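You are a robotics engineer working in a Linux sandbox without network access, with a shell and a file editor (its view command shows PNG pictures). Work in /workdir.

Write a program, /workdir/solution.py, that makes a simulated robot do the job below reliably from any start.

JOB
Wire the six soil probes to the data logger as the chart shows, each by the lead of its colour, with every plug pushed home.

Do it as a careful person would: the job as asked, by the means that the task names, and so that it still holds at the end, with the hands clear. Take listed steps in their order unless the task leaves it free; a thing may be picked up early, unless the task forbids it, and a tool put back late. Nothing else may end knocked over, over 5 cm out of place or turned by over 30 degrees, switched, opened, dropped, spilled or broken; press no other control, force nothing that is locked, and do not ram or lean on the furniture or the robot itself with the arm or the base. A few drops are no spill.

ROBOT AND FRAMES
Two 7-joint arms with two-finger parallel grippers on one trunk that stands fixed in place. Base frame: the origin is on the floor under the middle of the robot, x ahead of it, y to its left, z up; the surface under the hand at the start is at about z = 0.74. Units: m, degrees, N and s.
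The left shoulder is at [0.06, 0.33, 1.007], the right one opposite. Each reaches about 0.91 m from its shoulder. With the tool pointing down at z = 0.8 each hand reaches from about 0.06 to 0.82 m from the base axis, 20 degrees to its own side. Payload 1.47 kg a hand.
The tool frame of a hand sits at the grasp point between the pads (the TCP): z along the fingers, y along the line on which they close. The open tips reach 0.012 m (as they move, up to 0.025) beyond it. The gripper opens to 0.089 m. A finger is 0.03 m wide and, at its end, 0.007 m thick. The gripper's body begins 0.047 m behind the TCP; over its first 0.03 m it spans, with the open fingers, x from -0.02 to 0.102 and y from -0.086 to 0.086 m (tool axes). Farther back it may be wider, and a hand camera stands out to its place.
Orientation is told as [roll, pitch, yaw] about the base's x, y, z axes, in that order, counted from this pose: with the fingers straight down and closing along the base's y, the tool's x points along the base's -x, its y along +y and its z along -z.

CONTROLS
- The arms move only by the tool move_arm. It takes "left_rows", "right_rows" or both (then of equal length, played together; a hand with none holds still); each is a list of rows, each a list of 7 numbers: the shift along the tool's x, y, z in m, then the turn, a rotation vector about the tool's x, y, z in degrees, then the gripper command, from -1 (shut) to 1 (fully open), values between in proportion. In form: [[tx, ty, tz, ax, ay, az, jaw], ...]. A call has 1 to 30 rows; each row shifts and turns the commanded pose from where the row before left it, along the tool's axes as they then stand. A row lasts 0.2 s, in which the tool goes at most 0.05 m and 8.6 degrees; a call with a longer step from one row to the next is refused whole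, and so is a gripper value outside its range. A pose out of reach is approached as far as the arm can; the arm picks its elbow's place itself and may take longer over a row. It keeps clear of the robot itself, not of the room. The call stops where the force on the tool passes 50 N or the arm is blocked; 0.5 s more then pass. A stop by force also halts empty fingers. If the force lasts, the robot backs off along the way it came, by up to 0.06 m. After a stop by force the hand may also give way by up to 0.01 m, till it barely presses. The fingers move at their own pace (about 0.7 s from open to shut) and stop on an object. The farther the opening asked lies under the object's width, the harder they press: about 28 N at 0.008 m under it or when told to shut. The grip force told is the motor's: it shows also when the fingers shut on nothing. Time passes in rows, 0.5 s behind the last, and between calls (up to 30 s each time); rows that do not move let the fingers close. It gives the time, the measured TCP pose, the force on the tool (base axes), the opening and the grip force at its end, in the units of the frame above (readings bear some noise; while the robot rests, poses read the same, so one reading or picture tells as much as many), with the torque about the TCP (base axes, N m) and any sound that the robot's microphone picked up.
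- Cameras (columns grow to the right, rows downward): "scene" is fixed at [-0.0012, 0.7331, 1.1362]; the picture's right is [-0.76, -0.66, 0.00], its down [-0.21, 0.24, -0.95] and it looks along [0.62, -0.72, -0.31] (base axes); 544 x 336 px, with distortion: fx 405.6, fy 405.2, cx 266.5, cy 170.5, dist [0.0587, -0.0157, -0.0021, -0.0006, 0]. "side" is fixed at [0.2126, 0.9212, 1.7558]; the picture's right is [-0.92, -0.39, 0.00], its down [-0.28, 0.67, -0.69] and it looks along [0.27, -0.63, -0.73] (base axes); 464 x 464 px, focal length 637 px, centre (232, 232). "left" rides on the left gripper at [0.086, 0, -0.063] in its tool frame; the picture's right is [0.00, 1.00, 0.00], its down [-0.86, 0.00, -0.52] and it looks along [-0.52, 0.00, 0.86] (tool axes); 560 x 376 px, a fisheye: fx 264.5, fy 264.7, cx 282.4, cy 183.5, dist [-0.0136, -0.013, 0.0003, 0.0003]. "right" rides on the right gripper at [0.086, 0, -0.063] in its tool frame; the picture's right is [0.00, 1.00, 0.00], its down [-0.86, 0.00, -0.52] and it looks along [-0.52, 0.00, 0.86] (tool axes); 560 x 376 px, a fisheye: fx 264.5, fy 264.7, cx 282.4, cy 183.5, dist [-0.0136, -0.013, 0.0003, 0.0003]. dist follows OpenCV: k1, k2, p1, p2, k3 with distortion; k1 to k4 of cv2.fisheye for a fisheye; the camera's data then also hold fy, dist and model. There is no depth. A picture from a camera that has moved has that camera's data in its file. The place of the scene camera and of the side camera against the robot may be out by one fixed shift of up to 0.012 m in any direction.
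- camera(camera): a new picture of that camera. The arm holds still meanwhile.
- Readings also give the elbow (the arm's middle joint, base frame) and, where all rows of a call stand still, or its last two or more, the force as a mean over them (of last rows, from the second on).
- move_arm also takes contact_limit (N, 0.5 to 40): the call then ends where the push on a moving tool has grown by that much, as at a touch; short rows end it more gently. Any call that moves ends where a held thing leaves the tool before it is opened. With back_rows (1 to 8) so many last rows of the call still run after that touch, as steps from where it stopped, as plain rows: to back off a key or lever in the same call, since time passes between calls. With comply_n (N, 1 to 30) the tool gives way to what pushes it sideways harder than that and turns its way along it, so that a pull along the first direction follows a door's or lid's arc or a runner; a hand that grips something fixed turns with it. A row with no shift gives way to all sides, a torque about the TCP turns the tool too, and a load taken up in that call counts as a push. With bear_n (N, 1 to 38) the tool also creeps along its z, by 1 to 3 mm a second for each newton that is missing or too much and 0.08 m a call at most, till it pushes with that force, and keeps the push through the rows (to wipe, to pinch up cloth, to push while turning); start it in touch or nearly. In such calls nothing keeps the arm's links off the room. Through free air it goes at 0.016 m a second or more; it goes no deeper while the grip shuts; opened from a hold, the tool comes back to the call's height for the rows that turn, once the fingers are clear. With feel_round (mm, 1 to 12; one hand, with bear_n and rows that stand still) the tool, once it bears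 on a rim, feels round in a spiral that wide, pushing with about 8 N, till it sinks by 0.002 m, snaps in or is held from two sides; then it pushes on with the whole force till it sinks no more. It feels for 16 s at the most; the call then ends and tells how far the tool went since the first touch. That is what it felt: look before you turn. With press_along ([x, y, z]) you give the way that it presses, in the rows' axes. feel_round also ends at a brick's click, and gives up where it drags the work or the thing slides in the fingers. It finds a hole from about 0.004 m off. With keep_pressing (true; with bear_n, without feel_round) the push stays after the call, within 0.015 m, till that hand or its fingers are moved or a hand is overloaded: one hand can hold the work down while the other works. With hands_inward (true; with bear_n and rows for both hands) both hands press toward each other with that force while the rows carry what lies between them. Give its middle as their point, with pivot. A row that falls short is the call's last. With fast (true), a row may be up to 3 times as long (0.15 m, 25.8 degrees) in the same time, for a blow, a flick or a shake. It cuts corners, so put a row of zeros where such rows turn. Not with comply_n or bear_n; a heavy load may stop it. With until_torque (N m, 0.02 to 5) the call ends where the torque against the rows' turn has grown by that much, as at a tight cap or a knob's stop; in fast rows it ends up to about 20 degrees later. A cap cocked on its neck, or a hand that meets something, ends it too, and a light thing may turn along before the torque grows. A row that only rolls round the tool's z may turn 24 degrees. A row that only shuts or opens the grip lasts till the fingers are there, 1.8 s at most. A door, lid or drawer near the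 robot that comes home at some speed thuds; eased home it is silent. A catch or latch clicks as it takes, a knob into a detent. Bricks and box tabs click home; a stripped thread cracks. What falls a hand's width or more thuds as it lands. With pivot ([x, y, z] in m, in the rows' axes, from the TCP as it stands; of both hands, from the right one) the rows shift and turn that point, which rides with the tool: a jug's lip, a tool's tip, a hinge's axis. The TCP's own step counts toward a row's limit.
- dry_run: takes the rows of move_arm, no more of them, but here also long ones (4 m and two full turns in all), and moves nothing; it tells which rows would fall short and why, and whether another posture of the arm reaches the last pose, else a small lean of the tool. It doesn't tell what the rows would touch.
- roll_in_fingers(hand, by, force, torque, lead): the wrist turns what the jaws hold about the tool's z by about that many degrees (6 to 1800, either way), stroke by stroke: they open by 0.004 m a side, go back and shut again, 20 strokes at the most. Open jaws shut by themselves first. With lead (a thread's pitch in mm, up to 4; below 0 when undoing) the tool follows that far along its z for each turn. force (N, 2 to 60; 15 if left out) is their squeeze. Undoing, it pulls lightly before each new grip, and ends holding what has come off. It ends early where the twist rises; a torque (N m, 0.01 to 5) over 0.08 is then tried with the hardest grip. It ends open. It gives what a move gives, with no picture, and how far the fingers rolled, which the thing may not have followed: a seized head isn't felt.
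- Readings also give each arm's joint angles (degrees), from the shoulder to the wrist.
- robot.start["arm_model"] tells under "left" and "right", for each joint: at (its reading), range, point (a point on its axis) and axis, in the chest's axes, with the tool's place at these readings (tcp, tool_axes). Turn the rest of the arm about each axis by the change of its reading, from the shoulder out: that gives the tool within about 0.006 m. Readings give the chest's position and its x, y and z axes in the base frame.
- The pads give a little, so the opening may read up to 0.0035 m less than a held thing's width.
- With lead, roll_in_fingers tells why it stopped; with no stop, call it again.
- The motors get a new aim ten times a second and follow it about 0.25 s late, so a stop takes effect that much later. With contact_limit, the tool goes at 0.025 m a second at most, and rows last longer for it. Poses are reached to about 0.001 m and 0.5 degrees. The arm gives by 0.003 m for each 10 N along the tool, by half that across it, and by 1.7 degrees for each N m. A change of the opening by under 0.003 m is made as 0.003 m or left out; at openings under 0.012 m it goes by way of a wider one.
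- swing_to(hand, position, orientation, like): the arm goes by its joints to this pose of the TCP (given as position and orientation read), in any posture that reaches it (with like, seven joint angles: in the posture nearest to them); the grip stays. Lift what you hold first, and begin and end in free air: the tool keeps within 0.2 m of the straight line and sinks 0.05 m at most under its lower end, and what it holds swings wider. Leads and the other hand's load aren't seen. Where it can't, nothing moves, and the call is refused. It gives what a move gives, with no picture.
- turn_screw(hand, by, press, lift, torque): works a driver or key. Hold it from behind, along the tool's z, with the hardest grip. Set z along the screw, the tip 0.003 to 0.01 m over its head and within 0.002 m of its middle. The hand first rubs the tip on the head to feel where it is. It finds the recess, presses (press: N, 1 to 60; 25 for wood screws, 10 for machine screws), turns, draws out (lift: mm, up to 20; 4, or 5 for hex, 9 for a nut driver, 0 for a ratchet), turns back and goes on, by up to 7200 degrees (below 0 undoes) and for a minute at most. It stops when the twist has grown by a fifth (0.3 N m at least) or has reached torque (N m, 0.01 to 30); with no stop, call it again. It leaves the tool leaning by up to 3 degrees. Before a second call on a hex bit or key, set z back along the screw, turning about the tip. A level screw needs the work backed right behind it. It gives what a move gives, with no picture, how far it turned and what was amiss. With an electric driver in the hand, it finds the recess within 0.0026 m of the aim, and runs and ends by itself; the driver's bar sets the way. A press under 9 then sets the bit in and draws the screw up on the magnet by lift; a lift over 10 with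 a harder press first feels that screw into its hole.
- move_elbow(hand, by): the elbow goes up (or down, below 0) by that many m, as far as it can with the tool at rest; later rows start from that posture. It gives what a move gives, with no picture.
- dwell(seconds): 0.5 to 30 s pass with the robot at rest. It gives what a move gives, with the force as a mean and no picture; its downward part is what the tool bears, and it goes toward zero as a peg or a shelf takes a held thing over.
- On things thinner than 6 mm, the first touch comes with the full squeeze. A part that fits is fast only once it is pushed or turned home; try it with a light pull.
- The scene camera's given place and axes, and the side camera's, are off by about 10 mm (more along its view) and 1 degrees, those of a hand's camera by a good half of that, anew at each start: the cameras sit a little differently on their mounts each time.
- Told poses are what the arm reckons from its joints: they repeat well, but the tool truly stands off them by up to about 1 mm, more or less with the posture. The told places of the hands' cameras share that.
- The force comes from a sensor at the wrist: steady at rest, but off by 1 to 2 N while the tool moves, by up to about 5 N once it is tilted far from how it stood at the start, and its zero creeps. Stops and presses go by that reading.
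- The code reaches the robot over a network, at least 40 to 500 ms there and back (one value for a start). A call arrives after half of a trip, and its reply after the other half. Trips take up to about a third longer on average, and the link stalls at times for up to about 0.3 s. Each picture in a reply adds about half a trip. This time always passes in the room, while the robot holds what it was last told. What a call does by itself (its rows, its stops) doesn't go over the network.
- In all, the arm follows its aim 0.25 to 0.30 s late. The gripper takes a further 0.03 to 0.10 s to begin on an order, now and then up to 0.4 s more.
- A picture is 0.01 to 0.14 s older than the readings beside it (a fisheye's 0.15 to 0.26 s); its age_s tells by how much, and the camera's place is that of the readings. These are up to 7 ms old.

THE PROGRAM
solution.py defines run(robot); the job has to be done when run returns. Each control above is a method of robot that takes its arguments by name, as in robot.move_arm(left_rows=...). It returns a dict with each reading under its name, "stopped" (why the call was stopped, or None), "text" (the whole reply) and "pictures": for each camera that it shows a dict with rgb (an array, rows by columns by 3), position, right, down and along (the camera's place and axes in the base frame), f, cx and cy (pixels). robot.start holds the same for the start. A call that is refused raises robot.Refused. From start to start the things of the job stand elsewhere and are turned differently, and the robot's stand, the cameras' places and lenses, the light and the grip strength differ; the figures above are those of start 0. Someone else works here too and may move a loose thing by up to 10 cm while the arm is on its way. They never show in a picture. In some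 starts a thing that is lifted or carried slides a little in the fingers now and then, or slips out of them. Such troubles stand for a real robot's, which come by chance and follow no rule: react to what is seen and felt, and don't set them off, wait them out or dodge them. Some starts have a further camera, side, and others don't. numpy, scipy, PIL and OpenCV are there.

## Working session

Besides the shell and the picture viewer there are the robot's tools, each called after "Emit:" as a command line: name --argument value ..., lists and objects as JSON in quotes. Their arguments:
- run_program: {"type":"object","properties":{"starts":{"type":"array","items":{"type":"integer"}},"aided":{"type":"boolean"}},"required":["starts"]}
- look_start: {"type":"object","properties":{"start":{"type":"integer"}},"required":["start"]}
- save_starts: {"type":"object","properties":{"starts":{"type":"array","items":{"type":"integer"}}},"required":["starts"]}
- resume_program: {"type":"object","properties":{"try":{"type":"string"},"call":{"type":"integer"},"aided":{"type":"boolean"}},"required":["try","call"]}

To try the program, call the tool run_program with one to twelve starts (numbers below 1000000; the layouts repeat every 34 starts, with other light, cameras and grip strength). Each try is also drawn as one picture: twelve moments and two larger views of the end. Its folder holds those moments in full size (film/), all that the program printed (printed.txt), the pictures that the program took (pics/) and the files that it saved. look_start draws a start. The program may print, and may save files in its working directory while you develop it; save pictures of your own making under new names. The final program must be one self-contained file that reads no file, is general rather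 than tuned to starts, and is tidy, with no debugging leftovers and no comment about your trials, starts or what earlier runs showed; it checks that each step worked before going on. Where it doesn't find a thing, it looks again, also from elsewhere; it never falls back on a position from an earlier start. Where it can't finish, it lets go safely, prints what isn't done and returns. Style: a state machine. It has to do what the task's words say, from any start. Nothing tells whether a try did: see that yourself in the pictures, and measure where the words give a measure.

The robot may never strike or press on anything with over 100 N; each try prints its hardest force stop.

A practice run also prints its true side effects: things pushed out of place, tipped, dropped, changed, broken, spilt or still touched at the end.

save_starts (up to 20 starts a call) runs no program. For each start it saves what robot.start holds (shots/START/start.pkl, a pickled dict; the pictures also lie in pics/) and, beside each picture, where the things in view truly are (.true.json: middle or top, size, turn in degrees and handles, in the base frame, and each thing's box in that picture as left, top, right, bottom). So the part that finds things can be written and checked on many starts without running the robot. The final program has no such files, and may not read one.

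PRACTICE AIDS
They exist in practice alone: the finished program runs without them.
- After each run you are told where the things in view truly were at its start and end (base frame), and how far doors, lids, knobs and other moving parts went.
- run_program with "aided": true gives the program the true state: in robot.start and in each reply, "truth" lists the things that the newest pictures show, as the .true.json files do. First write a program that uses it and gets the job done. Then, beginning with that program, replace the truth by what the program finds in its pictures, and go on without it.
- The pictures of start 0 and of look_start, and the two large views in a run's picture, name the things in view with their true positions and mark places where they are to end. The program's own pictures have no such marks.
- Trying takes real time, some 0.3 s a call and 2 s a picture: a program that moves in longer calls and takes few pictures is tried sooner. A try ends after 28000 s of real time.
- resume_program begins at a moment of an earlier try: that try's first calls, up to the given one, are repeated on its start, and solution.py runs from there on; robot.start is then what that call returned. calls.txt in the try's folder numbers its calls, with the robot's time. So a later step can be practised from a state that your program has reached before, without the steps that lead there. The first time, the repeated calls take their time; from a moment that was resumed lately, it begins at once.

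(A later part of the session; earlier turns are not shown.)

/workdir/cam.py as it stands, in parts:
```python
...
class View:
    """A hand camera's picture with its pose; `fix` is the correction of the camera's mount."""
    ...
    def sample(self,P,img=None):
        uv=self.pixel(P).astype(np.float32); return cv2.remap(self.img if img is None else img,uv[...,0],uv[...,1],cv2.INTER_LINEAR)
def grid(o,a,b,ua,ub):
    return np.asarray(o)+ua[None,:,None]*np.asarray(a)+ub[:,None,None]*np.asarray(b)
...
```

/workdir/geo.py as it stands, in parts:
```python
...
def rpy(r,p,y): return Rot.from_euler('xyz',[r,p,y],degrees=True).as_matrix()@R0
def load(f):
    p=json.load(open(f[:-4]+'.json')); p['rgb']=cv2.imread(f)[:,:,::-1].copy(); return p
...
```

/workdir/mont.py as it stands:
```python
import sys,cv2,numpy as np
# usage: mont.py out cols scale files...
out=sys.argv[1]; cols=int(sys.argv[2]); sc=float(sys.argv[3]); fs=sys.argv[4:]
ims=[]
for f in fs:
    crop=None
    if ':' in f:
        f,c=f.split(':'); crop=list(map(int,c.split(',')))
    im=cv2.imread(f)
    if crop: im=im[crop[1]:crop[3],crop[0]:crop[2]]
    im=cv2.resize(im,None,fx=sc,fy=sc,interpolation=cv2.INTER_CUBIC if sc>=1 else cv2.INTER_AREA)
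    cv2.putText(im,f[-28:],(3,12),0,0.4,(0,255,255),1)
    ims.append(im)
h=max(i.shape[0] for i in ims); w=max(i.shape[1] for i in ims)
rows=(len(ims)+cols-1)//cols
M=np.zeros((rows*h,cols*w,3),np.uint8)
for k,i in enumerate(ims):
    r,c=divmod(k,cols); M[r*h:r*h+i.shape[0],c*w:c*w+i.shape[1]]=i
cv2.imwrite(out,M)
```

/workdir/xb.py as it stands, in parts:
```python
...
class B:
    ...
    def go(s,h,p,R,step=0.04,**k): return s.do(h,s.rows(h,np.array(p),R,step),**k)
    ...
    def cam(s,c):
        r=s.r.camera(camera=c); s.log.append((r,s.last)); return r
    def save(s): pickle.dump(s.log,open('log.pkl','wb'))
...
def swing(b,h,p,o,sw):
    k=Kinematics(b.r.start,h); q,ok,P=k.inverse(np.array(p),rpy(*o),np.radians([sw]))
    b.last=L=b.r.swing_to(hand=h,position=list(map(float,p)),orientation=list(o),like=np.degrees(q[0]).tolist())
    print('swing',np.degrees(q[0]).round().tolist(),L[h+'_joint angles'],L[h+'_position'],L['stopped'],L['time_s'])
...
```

```bash
cd /workdir
cat > t9.py <<'E'
from cam import *
import matplotlib
E
python3 t9.py 2>&1 | tail -1; cat > t9.py <<'E'
from cam import *
import json
np.set_printoptions(precision=2,suppress=True,linewidth=200)
names=['red','yellow','green','blue','white']
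rec={n:[] for n in names}; T=[]
ims=[]
for st in list(range(37))+[68,69,70]:
    s=pickle.load(open(f'shots/{st}/start.pkl','rb'))
    for h in ('left','right'):
        v=View(s['pictures'][h]); th=json.load(open(f'shots/{st}/pics/000_{h}.true.json'))['things']
        pl=[o for o in th if o['name']=='probe plug']
        tab=np.median(v.sample(grid([0,0,0.74],[0,1,0],[1,0,0],np.arange(-.15,.25,.004),np.arange(.44,.56,.004))).reshape(-1,3),0); T.append(np.r_[st,tab])
        if len(pl)!=10: continue
        for k,o in enumerate(pl):
            b=o['box']; c=v.img[(b[1]+b[3])//2-1:(b[1]+b[3])//2+2,(b[0]+b[2])//2-1:(b[0]+b[2])//2+2].reshape(-1,3).mean(0)
            rec[names[k//2]].append(np.log((c+4)/(tab+4)))
T=np.array(T); print(T[np.argsort(T[:,2])[[0,1,2,40,-4,-3,-2,-1]]])
for n in names:
    r=np.array(rec[n]); f=np.c_[r[:,0]-r[:,1],r[:,2]-r[:,1],r.max(1)]; print(n,len(r),np.percentile(f,[10,50,90],axis=0).T.ravel())
E
python3 t9.py
```

```text
ModuleNotFoundError: No module named 'matplotlib'
[[ 32.   150.04 128.12 110.09]
 [ 25.   138.8  133.75 123.93]
 [ 28.   135.   134.71 121.5 ]
 [  9.   196.97 181.46 156.61]
 [  2.   234.71 222.8  195.78]
 [ 14.   231.38 237.83 217.63]
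 [ 36.   253.7  252.52 217.9 ]
 [ 20.   254.82 254.81 240.61]]
red 160 [ 0.71  0.86  0.96 -0.12 -0.07 -0.04  0.06  0.18  0.28]
yellow 160 [-0.02  0.04  0.14 -1.08 -0.82 -0.53  0.15  0.26  0.4 ]
green 160 [-0.61 -0.57 -0.51 -0.5  -0.46 -0.4  -0.07  0.02  0.07]
blue 160 [-0.51 -0.41 -0.35  0.52  0.57  0.64 -0.    0.14  0.22]
white 160 [-0.06 -0.02  0.    0.01  0.05  0.11  0.25  0.35  0.41]
```

```bash
cd /workdir
python3 mont.py v/a.png 3 1.1 shots/{20,36,14}/pics/000_right.png shots/{20,36,14}/pics/000_left.png
cat > solution.py <<'E'
import sys; sys.path.insert(0,'/workdir')
from xb import *
import contextlib
def run(robot):
  b=B(robot)
  with contextlib.redirect_stdout(open('out.txt','w')):
    swing(b,'left',[0.33,0.40,1.05],[0,0,40],0)
    for h,s in (('right',-1),('left',1)):
        b.jaw[h]=1
        for p,pi,ya in (([0.46,0.16,0.97],-25,10),([0.46,0.02,0.97],-25,-10),([0.46,0.0,1.0],-50,0),([0.50,0.02,0.89],-15,45),([0.48,0.14,0.89],-10,0),([0.56,0.10,0.93],10,10),([0.52,0.06,0.93],10,75)):
            b.go(h,[p[0],p[1]*s+(0.0 if s<0 else 0.08),p[2]],rpy(0,pi,ya*s)); b.last=robot.dwell(seconds=0.7); b.cam(h)
        if s<0: b.go(h,[0.33,-0.22,1.08],rpy(0,0,-30))
    b.save()
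E
```

```text
(no output)
```

View /workdir/v/a.png

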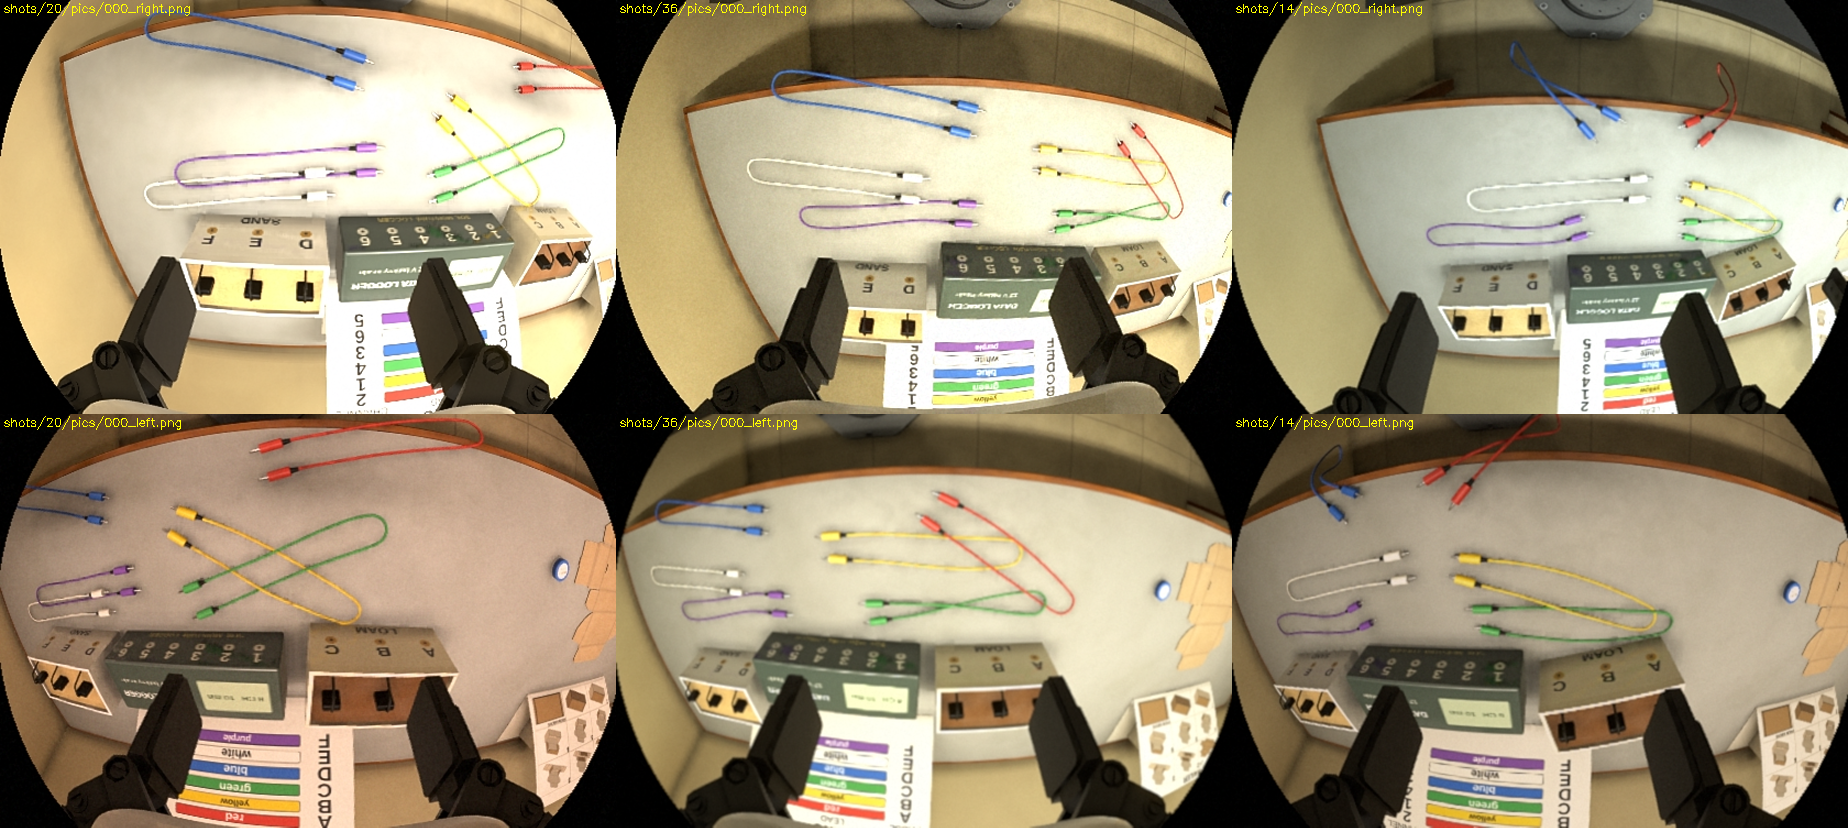

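Emit:
run_program --starts '[20,36,16,9,32,33,14,2]'

```text
start 20: the program ran to its end; ended at 53 s after 44 calls; force stops 0; side effects: none; picture: runs/012_start20/film.png
truly, at the start (base frame, m): probe lead middle [0.301, 0.294, 0.74]; probe plug middle [0.321, 0.134, 0.746], turned -166.0 degrees; probe plug middle [0.357, 0.143, 0.746], turned -166.0 degrees; probe lead middle [0.497, 0.145, 0.743]; probe plug middle [0.399, 0.018, 0.746], turned 150.0 degrees; probe plug middle [0.432, -0.001, 0.746], turned -34.0 degrees; probe lead middle [0.47, 0.164, 0.744]; probe plug middle [0.509, 0.01, 0.747], turned -97.0 degrees; probe plug middle [0.553, 0.024, 0.746], turned 25.0 degrees; probe lead middle [0.321, -0.293, 0.742]; probe plug middle [0.351, -0.135, 0.746], turned -16.0 degrees; probe plug middle [0.387, -0.146, 0.746], turned -15.0 degrees; probe lead middle [0.545, -0.339, 0.742]; probe plug middle [0.514, -0.181, 0.746], turned 12.0 degrees; probe plug middle [0.552, -0.178, 0.746], turned 172.0 degrees; probe lead middle [0.508, -0.269, 0.743]
truly, at the end (base frame, m): probe lead middle [0.301, 0.294, 0.74]; probe plug middle [0.321, 0.134, 0.746], turned -166.0 degrees; probe plug middle [0.357, 0.143, 0.746], turned -166.0 degrees; probe lead middle [0.497, 0.145, 0.743]; probe plug middle [0.399, 0.018, 0.746], turned 150.0 degrees; probe plug middle [0.432, -0.001, 0.746], turned -34.0 degrees; probe lead middle [0.47, 0.164, 0.744]; probe plug middle [0.509, 0.01, 0.747], turned -97.0 degrees; probe plug middle [0.553, 0.024, 0.746], turned 25.0 degrees; probe lead middle [0.321, -0.293, 0.742]; probe plug middle [0.351, -0.135, 0.746], turned -16.0 degrees; probe plug middle [0.387, -0.146, 0.746], turned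 -15.0 degrees; probe lead middle [0.545, -0.339, 0.742]; probe plug middle [0.514, -0.181, 0.746], turned 12.0 degrees; probe plug middle [0.552, -0.178, 0.746], turned 172.0 degrees; probe lead middle [0.508, -0.269, 0.743]

start 36: the program crashed; ended at 0 s after 1 calls; force stops 0; side effects: none; picture: runs/012_start36/film.png
truly, at the start (base frame, m): probe lead middle [0.486, 0.359, 0.744]; probe plug middle [0.382, 0.238, 0.746], turned 153.0 degrees; probe plug middle [0.417, 0.213, 0.747], turned 171.0 degrees; probe lead middle [0.459, 0.228, 0.742]; probe plug middle [0.431, 0.065, 0.746], turned 30.0 degrees; probe plug middle [0.469, 0.072, 0.746], turned 18.0 degrees; probe lead middle [0.551, 0.283, 0.745]; probe plug middle [0.547, 0.123, 0.746], turned -1.0 degrees; probe plug middle [0.58, 0.128, 0.746], turned 7.0 degrees; probe lead middle [0.357, -0.219, 0.742]; probe plug middle [0.375, -0.059, 0.746], turned -13.0 degrees; probe plug middle [0.412, -0.068, 0.746], turned -13.0 degrees; probe lead middle [0.481, -0.295, 0.742]; probe plug middle [0.482, -0.134, 0.746], turned 3.0 degrees; probe plug middle [0.52, -0.139, 0.746], turned 150.0 degrees; probe lead middle [0.554, -0.21, 0.742]
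truly, at the end (base frame, m): probe lead middle [0.486, 0.359, 0.744]; probe plug middle [0.382, 0.238, 0.746], turned 153.0 degrees; probe plug middle [0.417, 0.213, 0.747], turned 171.0 degrees; probe lead middle [0.459, 0.228, 0.742]; probe plug middle [0.431, 0.065, 0.746], turned 30.0 degrees; probe plug middle [0.469, 0.072, 0.746], turned 18.0 degrees; probe lead middle [0.551, 0.283, 0.745]; probe plug middle [0.547, 0.123, 0.746], turned -1.0 degrees; probe plug middle [0.58, 0.128, 0.746], turned 7.0 degrees; probe lead middle [0.357, -0.219, 0.742]; probe plug middle [0.375, -0.059, 0.746], turned -13.0 degrees; probe plug middle [0.412, -0.068, 0.746], turned -13.0 degrees; probe lead middle [0.481, -0.295, 0.742]; probe plug middle [0.482, -0.134, 0.746], turned 3.0 degrees; probe plug middle [0.52, -0.139, 0.746], turned 150.0 degrees; probe lead middle [0.554, -0.21, 0.742]
Traceback (most recent call last):
  File "solution.py", line 7, in run
    swing(b,'left',[0.33,0.40,1.05],[0,0,40],0)
    ~~~~~^^^^^^^^^^^^^^^^^^^^^^^^^^^^^^^^^^^^^^
  File "/workdir/xb.py", line 31, in swing
    b.last=L=b.r.swing_to(hand=h,position=list(map(float,p)),orientation=list(o),like=np.degrees(q[0]).tolist())
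             ~~~~~~~~~~~~^^^^^^^^^^^^^^^^^^^^^^^^^^^^^^^^^^^^^^^^^^^^^^^^^^^^^^^^^^^^^^^^^^^^^^^^^^^^^^^^^^^^^^^
Refused: it found no way there; nothing moved

start 16: the program crashed; ended at 0 s after 1 calls; force stops 0; side effects: none; picture: runs/012_start16/film.png
truly, at the start (base frame, m): probe lead middle [0.438, 0.282, 0.742]; probe plug middle [0.425, 0.122, 0.746], turned 172.0 degrees; probe plug middle [0.463, 0.123, 0.746], turned 12.0 degrees; probe lead middle [0.574, 0.263, 0.742]; probe plug middle [0.514, 0.114, 0.746], turned 135.0 degrees; probe plug middle [0.55, 0.104, 0.746], turned 15.0 degrees; probe lead middle [0.634, 0.369, 0.743]; probe plug middle [0.626, 0.216, 0.746], turned 110.0 degrees; probe plug middle [0.664, 0.209, 0.746], turned 8.0 degrees; probe lead middle [0.473, -0.275, 0.742]; probe plug middle [0.428, -0.121, 0.746], turned 19.0 degrees; probe plug middle [0.465, -0.114, 0.746], turned 180.0 degrees; probe lead middle [0.557, -0.069, 0.743]; probe plug middle [0.595, 0.085, 0.746], turned -20.0 degrees; probe plug middle [0.63, 0.07, 0.746], turned 145.0 degrees; probe lead middle [0.547, -0.159, 0.742]
truly, at the end (base frame, m): probe lead middle [0.438, 0.282, 0.742]; probe plug middle [0.425, 0.122, 0.746], turned 172.0 degrees; probe plug middle [0.463, 0.123, 0.746], turned 12.0 degrees; probe lead middle [0.574, 0.263, 0.742]; probe plug middle [0.514, 0.114, 0.746], turned 135.0 degrees; probe plug middle [0.55, 0.104, 0.746], turned 15.0 degrees; probe lead middle [0.634, 0.369, 0.743]; probe plug middle [0.626, 0.216, 0.746], turned 110.0 degrees; probe plug middle [0.664, 0.209, 0.746], turned 8.0 degrees; probe lead middle [0.473, -0.275, 0.742]; probe plug middle [0.428, -0.121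, 0.746], turned 19.0 degrees; probe plug middle [0.465, -0.114, 0.746], turned 180.0 degrees; probe lead middle [0.557, -0.069, 0.743]; probe plug middle [0.595, 0.085, 0.746], turned -20.0 degrees; probe plug middle [0.63, 0.07, 0.746], turned 145.0 degrees; probe lead middle [0.547, -0.159, 0.742]
Traceback (most recent call last):
  File "solution.py", line 7, in run
    swing(b,'left',[0.33,0.40,1.05],[0,0,40],0)
    ~~~~~^^^^^^^^^^^^^^^^^^^^^^^^^^^^^^^^^^^^^^
  File "/workdir/xb.py", line 31, in swing
    b.last=L=b.r.swing_to(hand=h,position=list(map(float,p)),orientation=list(o),like=np.degrees(q[0]).tolist())
             ~~~~~~~~~~~~^^^^^^^^^^^^^^^^^^^^^^^^^^^^^^^^^^^^^^^^^^^^^^^^^^^^^^^^^^^^^^^^^^^^^^^^^^^^^^^^^^^^^^^
Refused: it found no way there; nothing moved

start 9: the program crashed; ended at 0 s after 1 calls; force stops 0; side effects: none; picture: runs/012_start9/film.png
truly, at the start (base frame, m): probe lead middle [0.478, 0.246, 0.742]; probe plug middle [0.422, 0.095, 0.746], turned 156.0 degrees; probe plug middle [0.459, 0.086, 0.746], turned -4.0 degrees; probe lead middle [0.557, 0.216, 0.742]; probe plug middle [0.516, 0.06, 0.746], turned 162.0 degrees; probe plug middle [0.554, 0.055, 0.746], turned 2.0 degrees; probe lead middle [0.652, 0.219, 0.792]; probe plug middle [0.601, 0.092, 0.746], turned 165.0 degrees; probe plug middle [0.639, 0.082, 0.746], turned -10.0 degrees; probe lead middle [0.435, -0.301, 0.743]; probe plug middle [0.447, -0.127, 0.747], turned -13.0 degrees; probe plug middle [0.504, -0.17, 0.747], turned -12.0 degrees; probe lead middle [0.484, -0.195, 0.742]; probe plug middle [0.502, -0.035, 0.746], turned -3.0 degrees; probe plug middle [0.539, -0.043, 0.746], turned 155.0 degrees; probe lead middle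 [0.592, -0.25, 0.742]
truly, at the end (base frame, m): probe lead middle [0.478, 0.246, 0.742]; probe plug middle [0.422, 0.095, 0.746], turned 156.0 degrees; probe plug middle [0.459, 0.086, 0.746], turned -4.0 degrees; probe lead middle [0.557, 0.216, 0.742]; probe plug middle [0.516, 0.06, 0.746], turned 162.0 degrees; probe plug middle [0.554, 0.055, 0.746], turned 2.0 degrees; probe lead middle [0.652, 0.219, 0.792]; probe plug middle [0.601, 0.092, 0.746], turned 165.0 degrees; probe plug middle [0.639, 0.082, 0.746], turned -10.0 degrees; probe lead middle [0.435, -0.301, 0.743]; probe plug middle [0.447, -0.127, 0.747], turned -13.0 degrees; probe plug middle [0.504, -0.17, 0.747], turned -12.0 degrees; probe lead middle [0.484, -0.195, 0.742]; probe plug middle [0.502, -0.035, 0.746], turned -3.0 degrees; probe plug middle [0.539, -0.043, 0.746], turned 155.0 degrees; probe lead middle [0.592, -0.25, 0.742]
Traceback (most recent call last):
  File "solution.py", line 7, in run
    swing(b,'left',[0.33,0.40,1.05],[0,0,40],0)
    ~~~~~^^^^^^^^^^^^^^^^^^^^^^^^^^^^^^^^^^^^^^
  File "/workdir/xb.py", line 31, in swing
    b.last=L=b.r.swing_to(hand=h,position=list(map(float,p)),orientation=list(o),like=np.degrees(q[0]).tolist())
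             ~~~~~~~~~~~~^^^^^^^^^^^^^^^^^^^^^^^^^^^^^^^^^^^^^^^^^^^^^^^^^^^^^^^^^^^^^^^^^^^^^^^^^^^^^^^^^^^^^^^
Refused: it found no way there; nothing moved

start 32: the program crashed; ended at 0 s after 1 calls; force stops 0; side effects: none; picture: runs/012_start32/film.png
truly, at the start (base frame, m): probe lead middle [0.482, 0.133, 0.742]; probe plug middle [0.386, 0.003, 0.746], turned 122.0 degrees; probe plug middle [0.42, -0.016, 0.746], turned 0.0 degrees; probe lead middle [0.536, 0.234, 0.743]; probe plug middle [0.468, 0.095, 0.746], turned 127.0 degrees; probe plug middle [0.501, 0.077, 0.746], turned -18.0 degrees; probe lead middle [0.525, 0.107, 0.746]; probe plug middle [0.51, -0.051, 0.746], turned 110.0 degrees; probe plug middle [0.548, -0.049, 0.746], turned 7.0 degrees; probe lead middle [0.354, -0.283, 0.741]; probe plug middle [0.378, -0.124, 0.746], turned -15.0 degrees; probe plug middle [0.414, -0.134, 0.746], turned -15.0 degrees; probe lead middle [0.479, -0.363, 0.742]; probe plug middle [0.479, -0.202, 0.746], turned 0.0 degrees; probe plug middle [0.517, -0.207, 0.746], turned 166.0 degrees; probe lead middle [0.553, -0.287, 0.742]
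truly, at the end (base frame, m): probe lead middle [0.482, 0.133, 0.742]; probe plug middle [0.386, 0.003, 0.746], turned 122.0 degrees; probe plug middle [0.42, -0.016, 0.746], turned 0.0 degrees; probe lead middle [0.536, 0.234, 0.743]; probe plug middle [0.468, 0.095, 0.746], turned 127.0 degrees; probe plug middle [0.501, 0.077, 0.746], turned -18.0 degrees; probe lead middle [0.525, 0.107, 0.746]; probe plug middle [0.51, -0.051, 0.746], turned 110.0 degrees; probe plug middle [0.548, -0.049, 0.746], turned 7.0 degrees; probe lead middle [0.354, -0.283, 0.741]; probe plug middle [0.378, -0.124, 0.746], turned -15.0 degrees; probe plug middle [0.414, -0.134, 0.746], turned -15.0 degrees; probe lead middle [0.479, -0.363, 0.742]; probe plug middle [0.479, -0.202, 0.746], turned 0.0 degrees; probe plug middle [0.517, -0.207, 0.746], turned 166.0 degrees; probe lead middle [0.553, -0.287, 0.742]
Traceback (most recent call last):
  File "solution.py", line 7, in run
    swing(b,'left',[0.33,0.40,1.05],[0,0,40],0)
    ~~~~~^^^^^^^^^^^^^^^^^^^^^^^^^^^^^^^^^^^^^^
  File "/workdir/xb.py", line 31, in swing
    b.last=L=b.r.swing_to(hand=h,position=list(map(float,p)),orientation=list(o),like=np.degrees(q[0]).tolist())
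             ~~~~~~~~~~~~^^^^^^^^^^^^^^^^^^^^^^^^^^^^^^^^^^^^^^^^^^^^^^^^^^^^^^^^^^^^^^^^^^^^^^^^^^^^^^^^^^^^^^^
Refused: it found no way there; nothing moved

start 33: the program crashed; ended at 0 s after 1 calls; force stops 0; side effects: none; picture: runs/012_start33/film.png
truly, at the start (base frame, m): probe lead middle [0.463, 0.443, 0.744]; probe plug middle [0.388, 0.304, 0.746], turned 169.0 degrees; probe plug middle [0.431, 0.282, 0.746], turned 152.0 degrees; probe lead middle [0.483, 0.463, 0.744]; probe plug middle [0.463, 0.283, 0.747], turned -172.0 degrees; probe plug middle [0.508, 0.336, 0.746], turned 158.0 degrees; probe lead middle [0.557, 0.449, 0.742]; probe plug middle [0.54, 0.29, 0.746], turned 4.0 degrees; probe plug middle [0.577, 0.29, 0.746], turned 179.0 degrees; probe lead middle [0.373, 0.023, 0.742]; probe plug middle [0.413, 0.179, 0.746], turned -21.0 degrees; probe plug middle [0.449, 0.165, 0.746], turned -21.0 degrees; probe lead middle [0.448, -0.098, 0.742]; probe plug middle [0.455, 0.062, 0.746], turned -2.0 degrees; probe plug middle [0.493, 0.056, 0.746], turned 163.0 degrees; probe lead middle [0.566, -0.148, 0.742]
truly, at the end (base frame, m): probe lead middle [0.463, 0.443, 0.744]; probe plug middle [0.388, 0.304, 0.746], turned 169.0 degrees; probe plug middle [0.431, 0.282, 0.746], turned 152.0 degrees; probe lead middle [0.483, 0.463, 0.744]; probe plug middle [0.463, 0.283, 0.747], turned -172.0 degrees; probe plug middle [0.508, 0.336, 0.746], turned 158.0 degrees; probe lead middle [0.557, 0.449, 0.742]; probe plug middle [0.54, 0.29, 0.746], turned 4.0 degrees; probe plug middle [0.577, 0.29, 0.746], turned 179.0 degrees; probe lead middle [0.373, 0.023, 0.742]; probe plug middle [0.413, 0.179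, 0.746], turned -21.0 degrees; probe plug middle [0.449, 0.165, 0.746], turned -21.0 degrees; probe lead middle [0.448, -0.098, 0.742]; probe plug middle [0.455, 0.062, 0.746], turned -2.0 degrees; probe plug middle [0.493, 0.056, 0.746], turned 163.0 degrees; probe lead middle [0.566, -0.148, 0.742]
Traceback (most recent call last):
  File "solution.py", line 7, in run
    swing(b,'left',[0.33,0.40,1.05],[0,0,40],0)
    ~~~~~^^^^^^^^^^^^^^^^^^^^^^^^^^^^^^^^^^^^^^
  File "/workdir/xb.py", line 31, in swing
    b.last=L=b.r.swing_to(hand=h,position=list(map(float,p)),orientation=list(o),like=np.degrees(q[0]).tolist())
             ~~~~~~~~~~~~^^^^^^^^^^^^^^^^^^^^^^^^^^^^^^^^^^^^^^^^^^^^^^^^^^^^^^^^^^^^^^^^^^^^^^^^^^^^^^^^^^^^^^^
Refused: it found no way there; nothing moved

start 14: the program ran to its end; ended at 54 s after 44 calls; force stops 0; side effects: none; picture: runs/012_start14/film.png
truly, at the start (base frame, m): probe lead middle [0.303, 0.159, 0.668]; probe plug middle [0.358, 0.046, 0.748], turned -121.0 degrees; probe plug middle [0.385, 0.08, 0.747], turned -132.0 degrees; probe lead middle [0.531, 0.231, 0.743]; probe plug middle [0.471, 0.083, 0.746], turned 170.0 degrees; probe plug middle [0.503, 0.072, 0.746], turned 149.0 degrees; probe lead middle [0.576, 0.255, 0.743]; probe plug middle [0.548, 0.092, 0.746], turned 1.0 degrees; probe plug middle [0.585, 0.1, 0.746], turned -14.0 degrees; probe lead middle [0.303, -0.201, 0.667]; probe plug middle [0.357, -0.087, 0.748], turned -52.0 degrees; probe plug middle [0.384, -0.121, 0.747], turned -47.0 degrees; probe lead middle [0.496, -0.186, 0.742]; probe plug middle [0.461, -0.029, 0.746], turned 13.0 degrees; probe plug middle [0.499, -0.025, 0.746], turned 178.0 degrees; probe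 lead middle [0.582, -0.281, 0.742]
truly, at the end (base frame, m): probe lead middle [0.303, 0.159, 0.668]; probe plug middle [0.358, 0.046, 0.748], turned -121.0 degrees; probe plug middle [0.385, 0.08, 0.747], turned -132.0 degrees; probe lead middle [0.531, 0.231, 0.743]; probe plug middle [0.471, 0.083, 0.746], turned 170.0 degrees; probe plug middle [0.503, 0.072, 0.746], turned 149.0 degrees; probe lead middle [0.576, 0.255, 0.743]; probe plug middle [0.548, 0.092, 0.746], turned 1.0 degrees; probe plug middle [0.585, 0.1, 0.746], turned -14.0 degrees; probe lead middle [0.303, -0.201, 0.667]; probe plug middle [0.357, -0.087, 0.748], turned -52.0 degrees; probe plug middle [0.384, -0.121, 0.747], turned -47.0 degrees; probe lead middle [0.496, -0.186, 0.742]; probe plug middle [0.461, -0.029, 0.746], turned 13.0 degrees; probe plug middle [0.499, -0.025, 0.746], turned 178.0 degrees; probe lead middle [0.582, -0.281, 0.742]

start 2: the program crashed; ended at 0 s after 1 calls; force stops 0; side effects: none; picture: runs/012_start2/film.png
truly, at the start (base frame, m): probe lead middle [0.486, 0.359, 0.744]; probe plug middle [0.382, 0.238, 0.746], turned 153.0 degrees; probe plug middle [0.417, 0.213, 0.747], turned 171.0 degrees; probe lead middle [0.459, 0.228, 0.742]; probe plug middle [0.431, 0.065, 0.746], turned 30.0 degrees; probe plug middle [0.469, 0.072, 0.746], turned 18.0 degrees; probe lead middle [0.551, 0.283, 0.745]; probe plug middle [0.547, 0.124, 0.746], turned -1.0 degrees; probe plug middle [0.58, 0.128, 0.746], turned 7.0 degrees; probe lead middle [0.357, -0.219, 0.742]; probe plug middle [0.375, -0.059, 0.746], turned -13.0 degrees; probe plug middle [0.412, -0.068, 0.746], turned -13.0 degrees; probe lead middle [0.481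, -0.295, 0.742]; probe plug middle [0.482, -0.134, 0.746], turned 3.0 degrees; probe plug middle [0.52, -0.139, 0.746], turned 150.0 degrees; probe lead middle [0.554, -0.21, 0.742]
truly, at the end (base frame, m): probe lead middle [0.486, 0.359, 0.744]; probe plug middle [0.382, 0.238, 0.746], turned 153.0 degrees; probe plug middle [0.417, 0.213, 0.747], turned 171.0 degrees; probe lead middle [0.459, 0.228, 0.742]; probe plug middle [0.431, 0.065, 0.746], turned 30.0 degrees; probe plug middle [0.469, 0.072, 0.746], turned 18.0 degrees; probe lead middle [0.551, 0.283, 0.745]; probe plug middle [0.547, 0.124, 0.746], turned -1.0 degrees; probe plug middle [0.58, 0.128, 0.746], turned 7.0 degrees; probe lead middle [0.357, -0.219, 0.742]; probe plug middle [0.375, -0.059, 0.746], turned -13.0 degrees; probe plug middle [0.412, -0.068, 0.746], turned -13.0 degrees; probe lead middle [0.481, -0.295, 0.742]; probe plug middle [0.482, -0.134, 0.746], turned 3.0 degrees; probe plug middle [0.52, -0.139, 0.746], turned 150.0 degrees; probe lead middle [0.554, -0.21, 0.742]
Traceback (most recent call last):
  File "solution.py", line 7, in run
    swing(b,'left',[0.33,0.40,1.05],[0,0,40],0)
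    ~~~~~^^^^^^^^^^^^^^^^^^^^^^^^^^^^^^^^^^^^^^
  File "/workdir/xb.py", line 31, in swing
    b.last=L=b.r.swing_to(hand=h,position=list(map(float,p)),orientation=list(o),like=np.degrees(q[0]).tolist())
             ~~~~~~~~~~~~^^^^^^^^^^^^^^^^^^^^^^^^^^^^^^^^^^^^^^^^^^^^^^^^^^^^^^^^^^^^^^^^^^^^^^^^^^^^^^^^^^^^^^^
Refused: it found no way there; nothing moved
```

```bash
cd /workdir && ls && wc -l *.py
```

```text
__pycache__
cam.py
geo.py
kin.py
mont.py
pics
runs
shots
sock.py
solution.py
start0
t1.py
t2.py
t3.py
t4.py
t5.py
t6.py
t7.py
t8.py
t9.py
v
xb.py
   32 cam.py
   31 geo.py
   38 kin.py
   19 mont.py
   55 sock.py
   13 solution.py
   22 t1.py
   35 t2.py
    8 t3.py
   29 t4.py
   19 t5.py
    7 t6.py
   11 t7.py
   16 t8.py
   19 t9.py
   34 xb.py
  388 total
```

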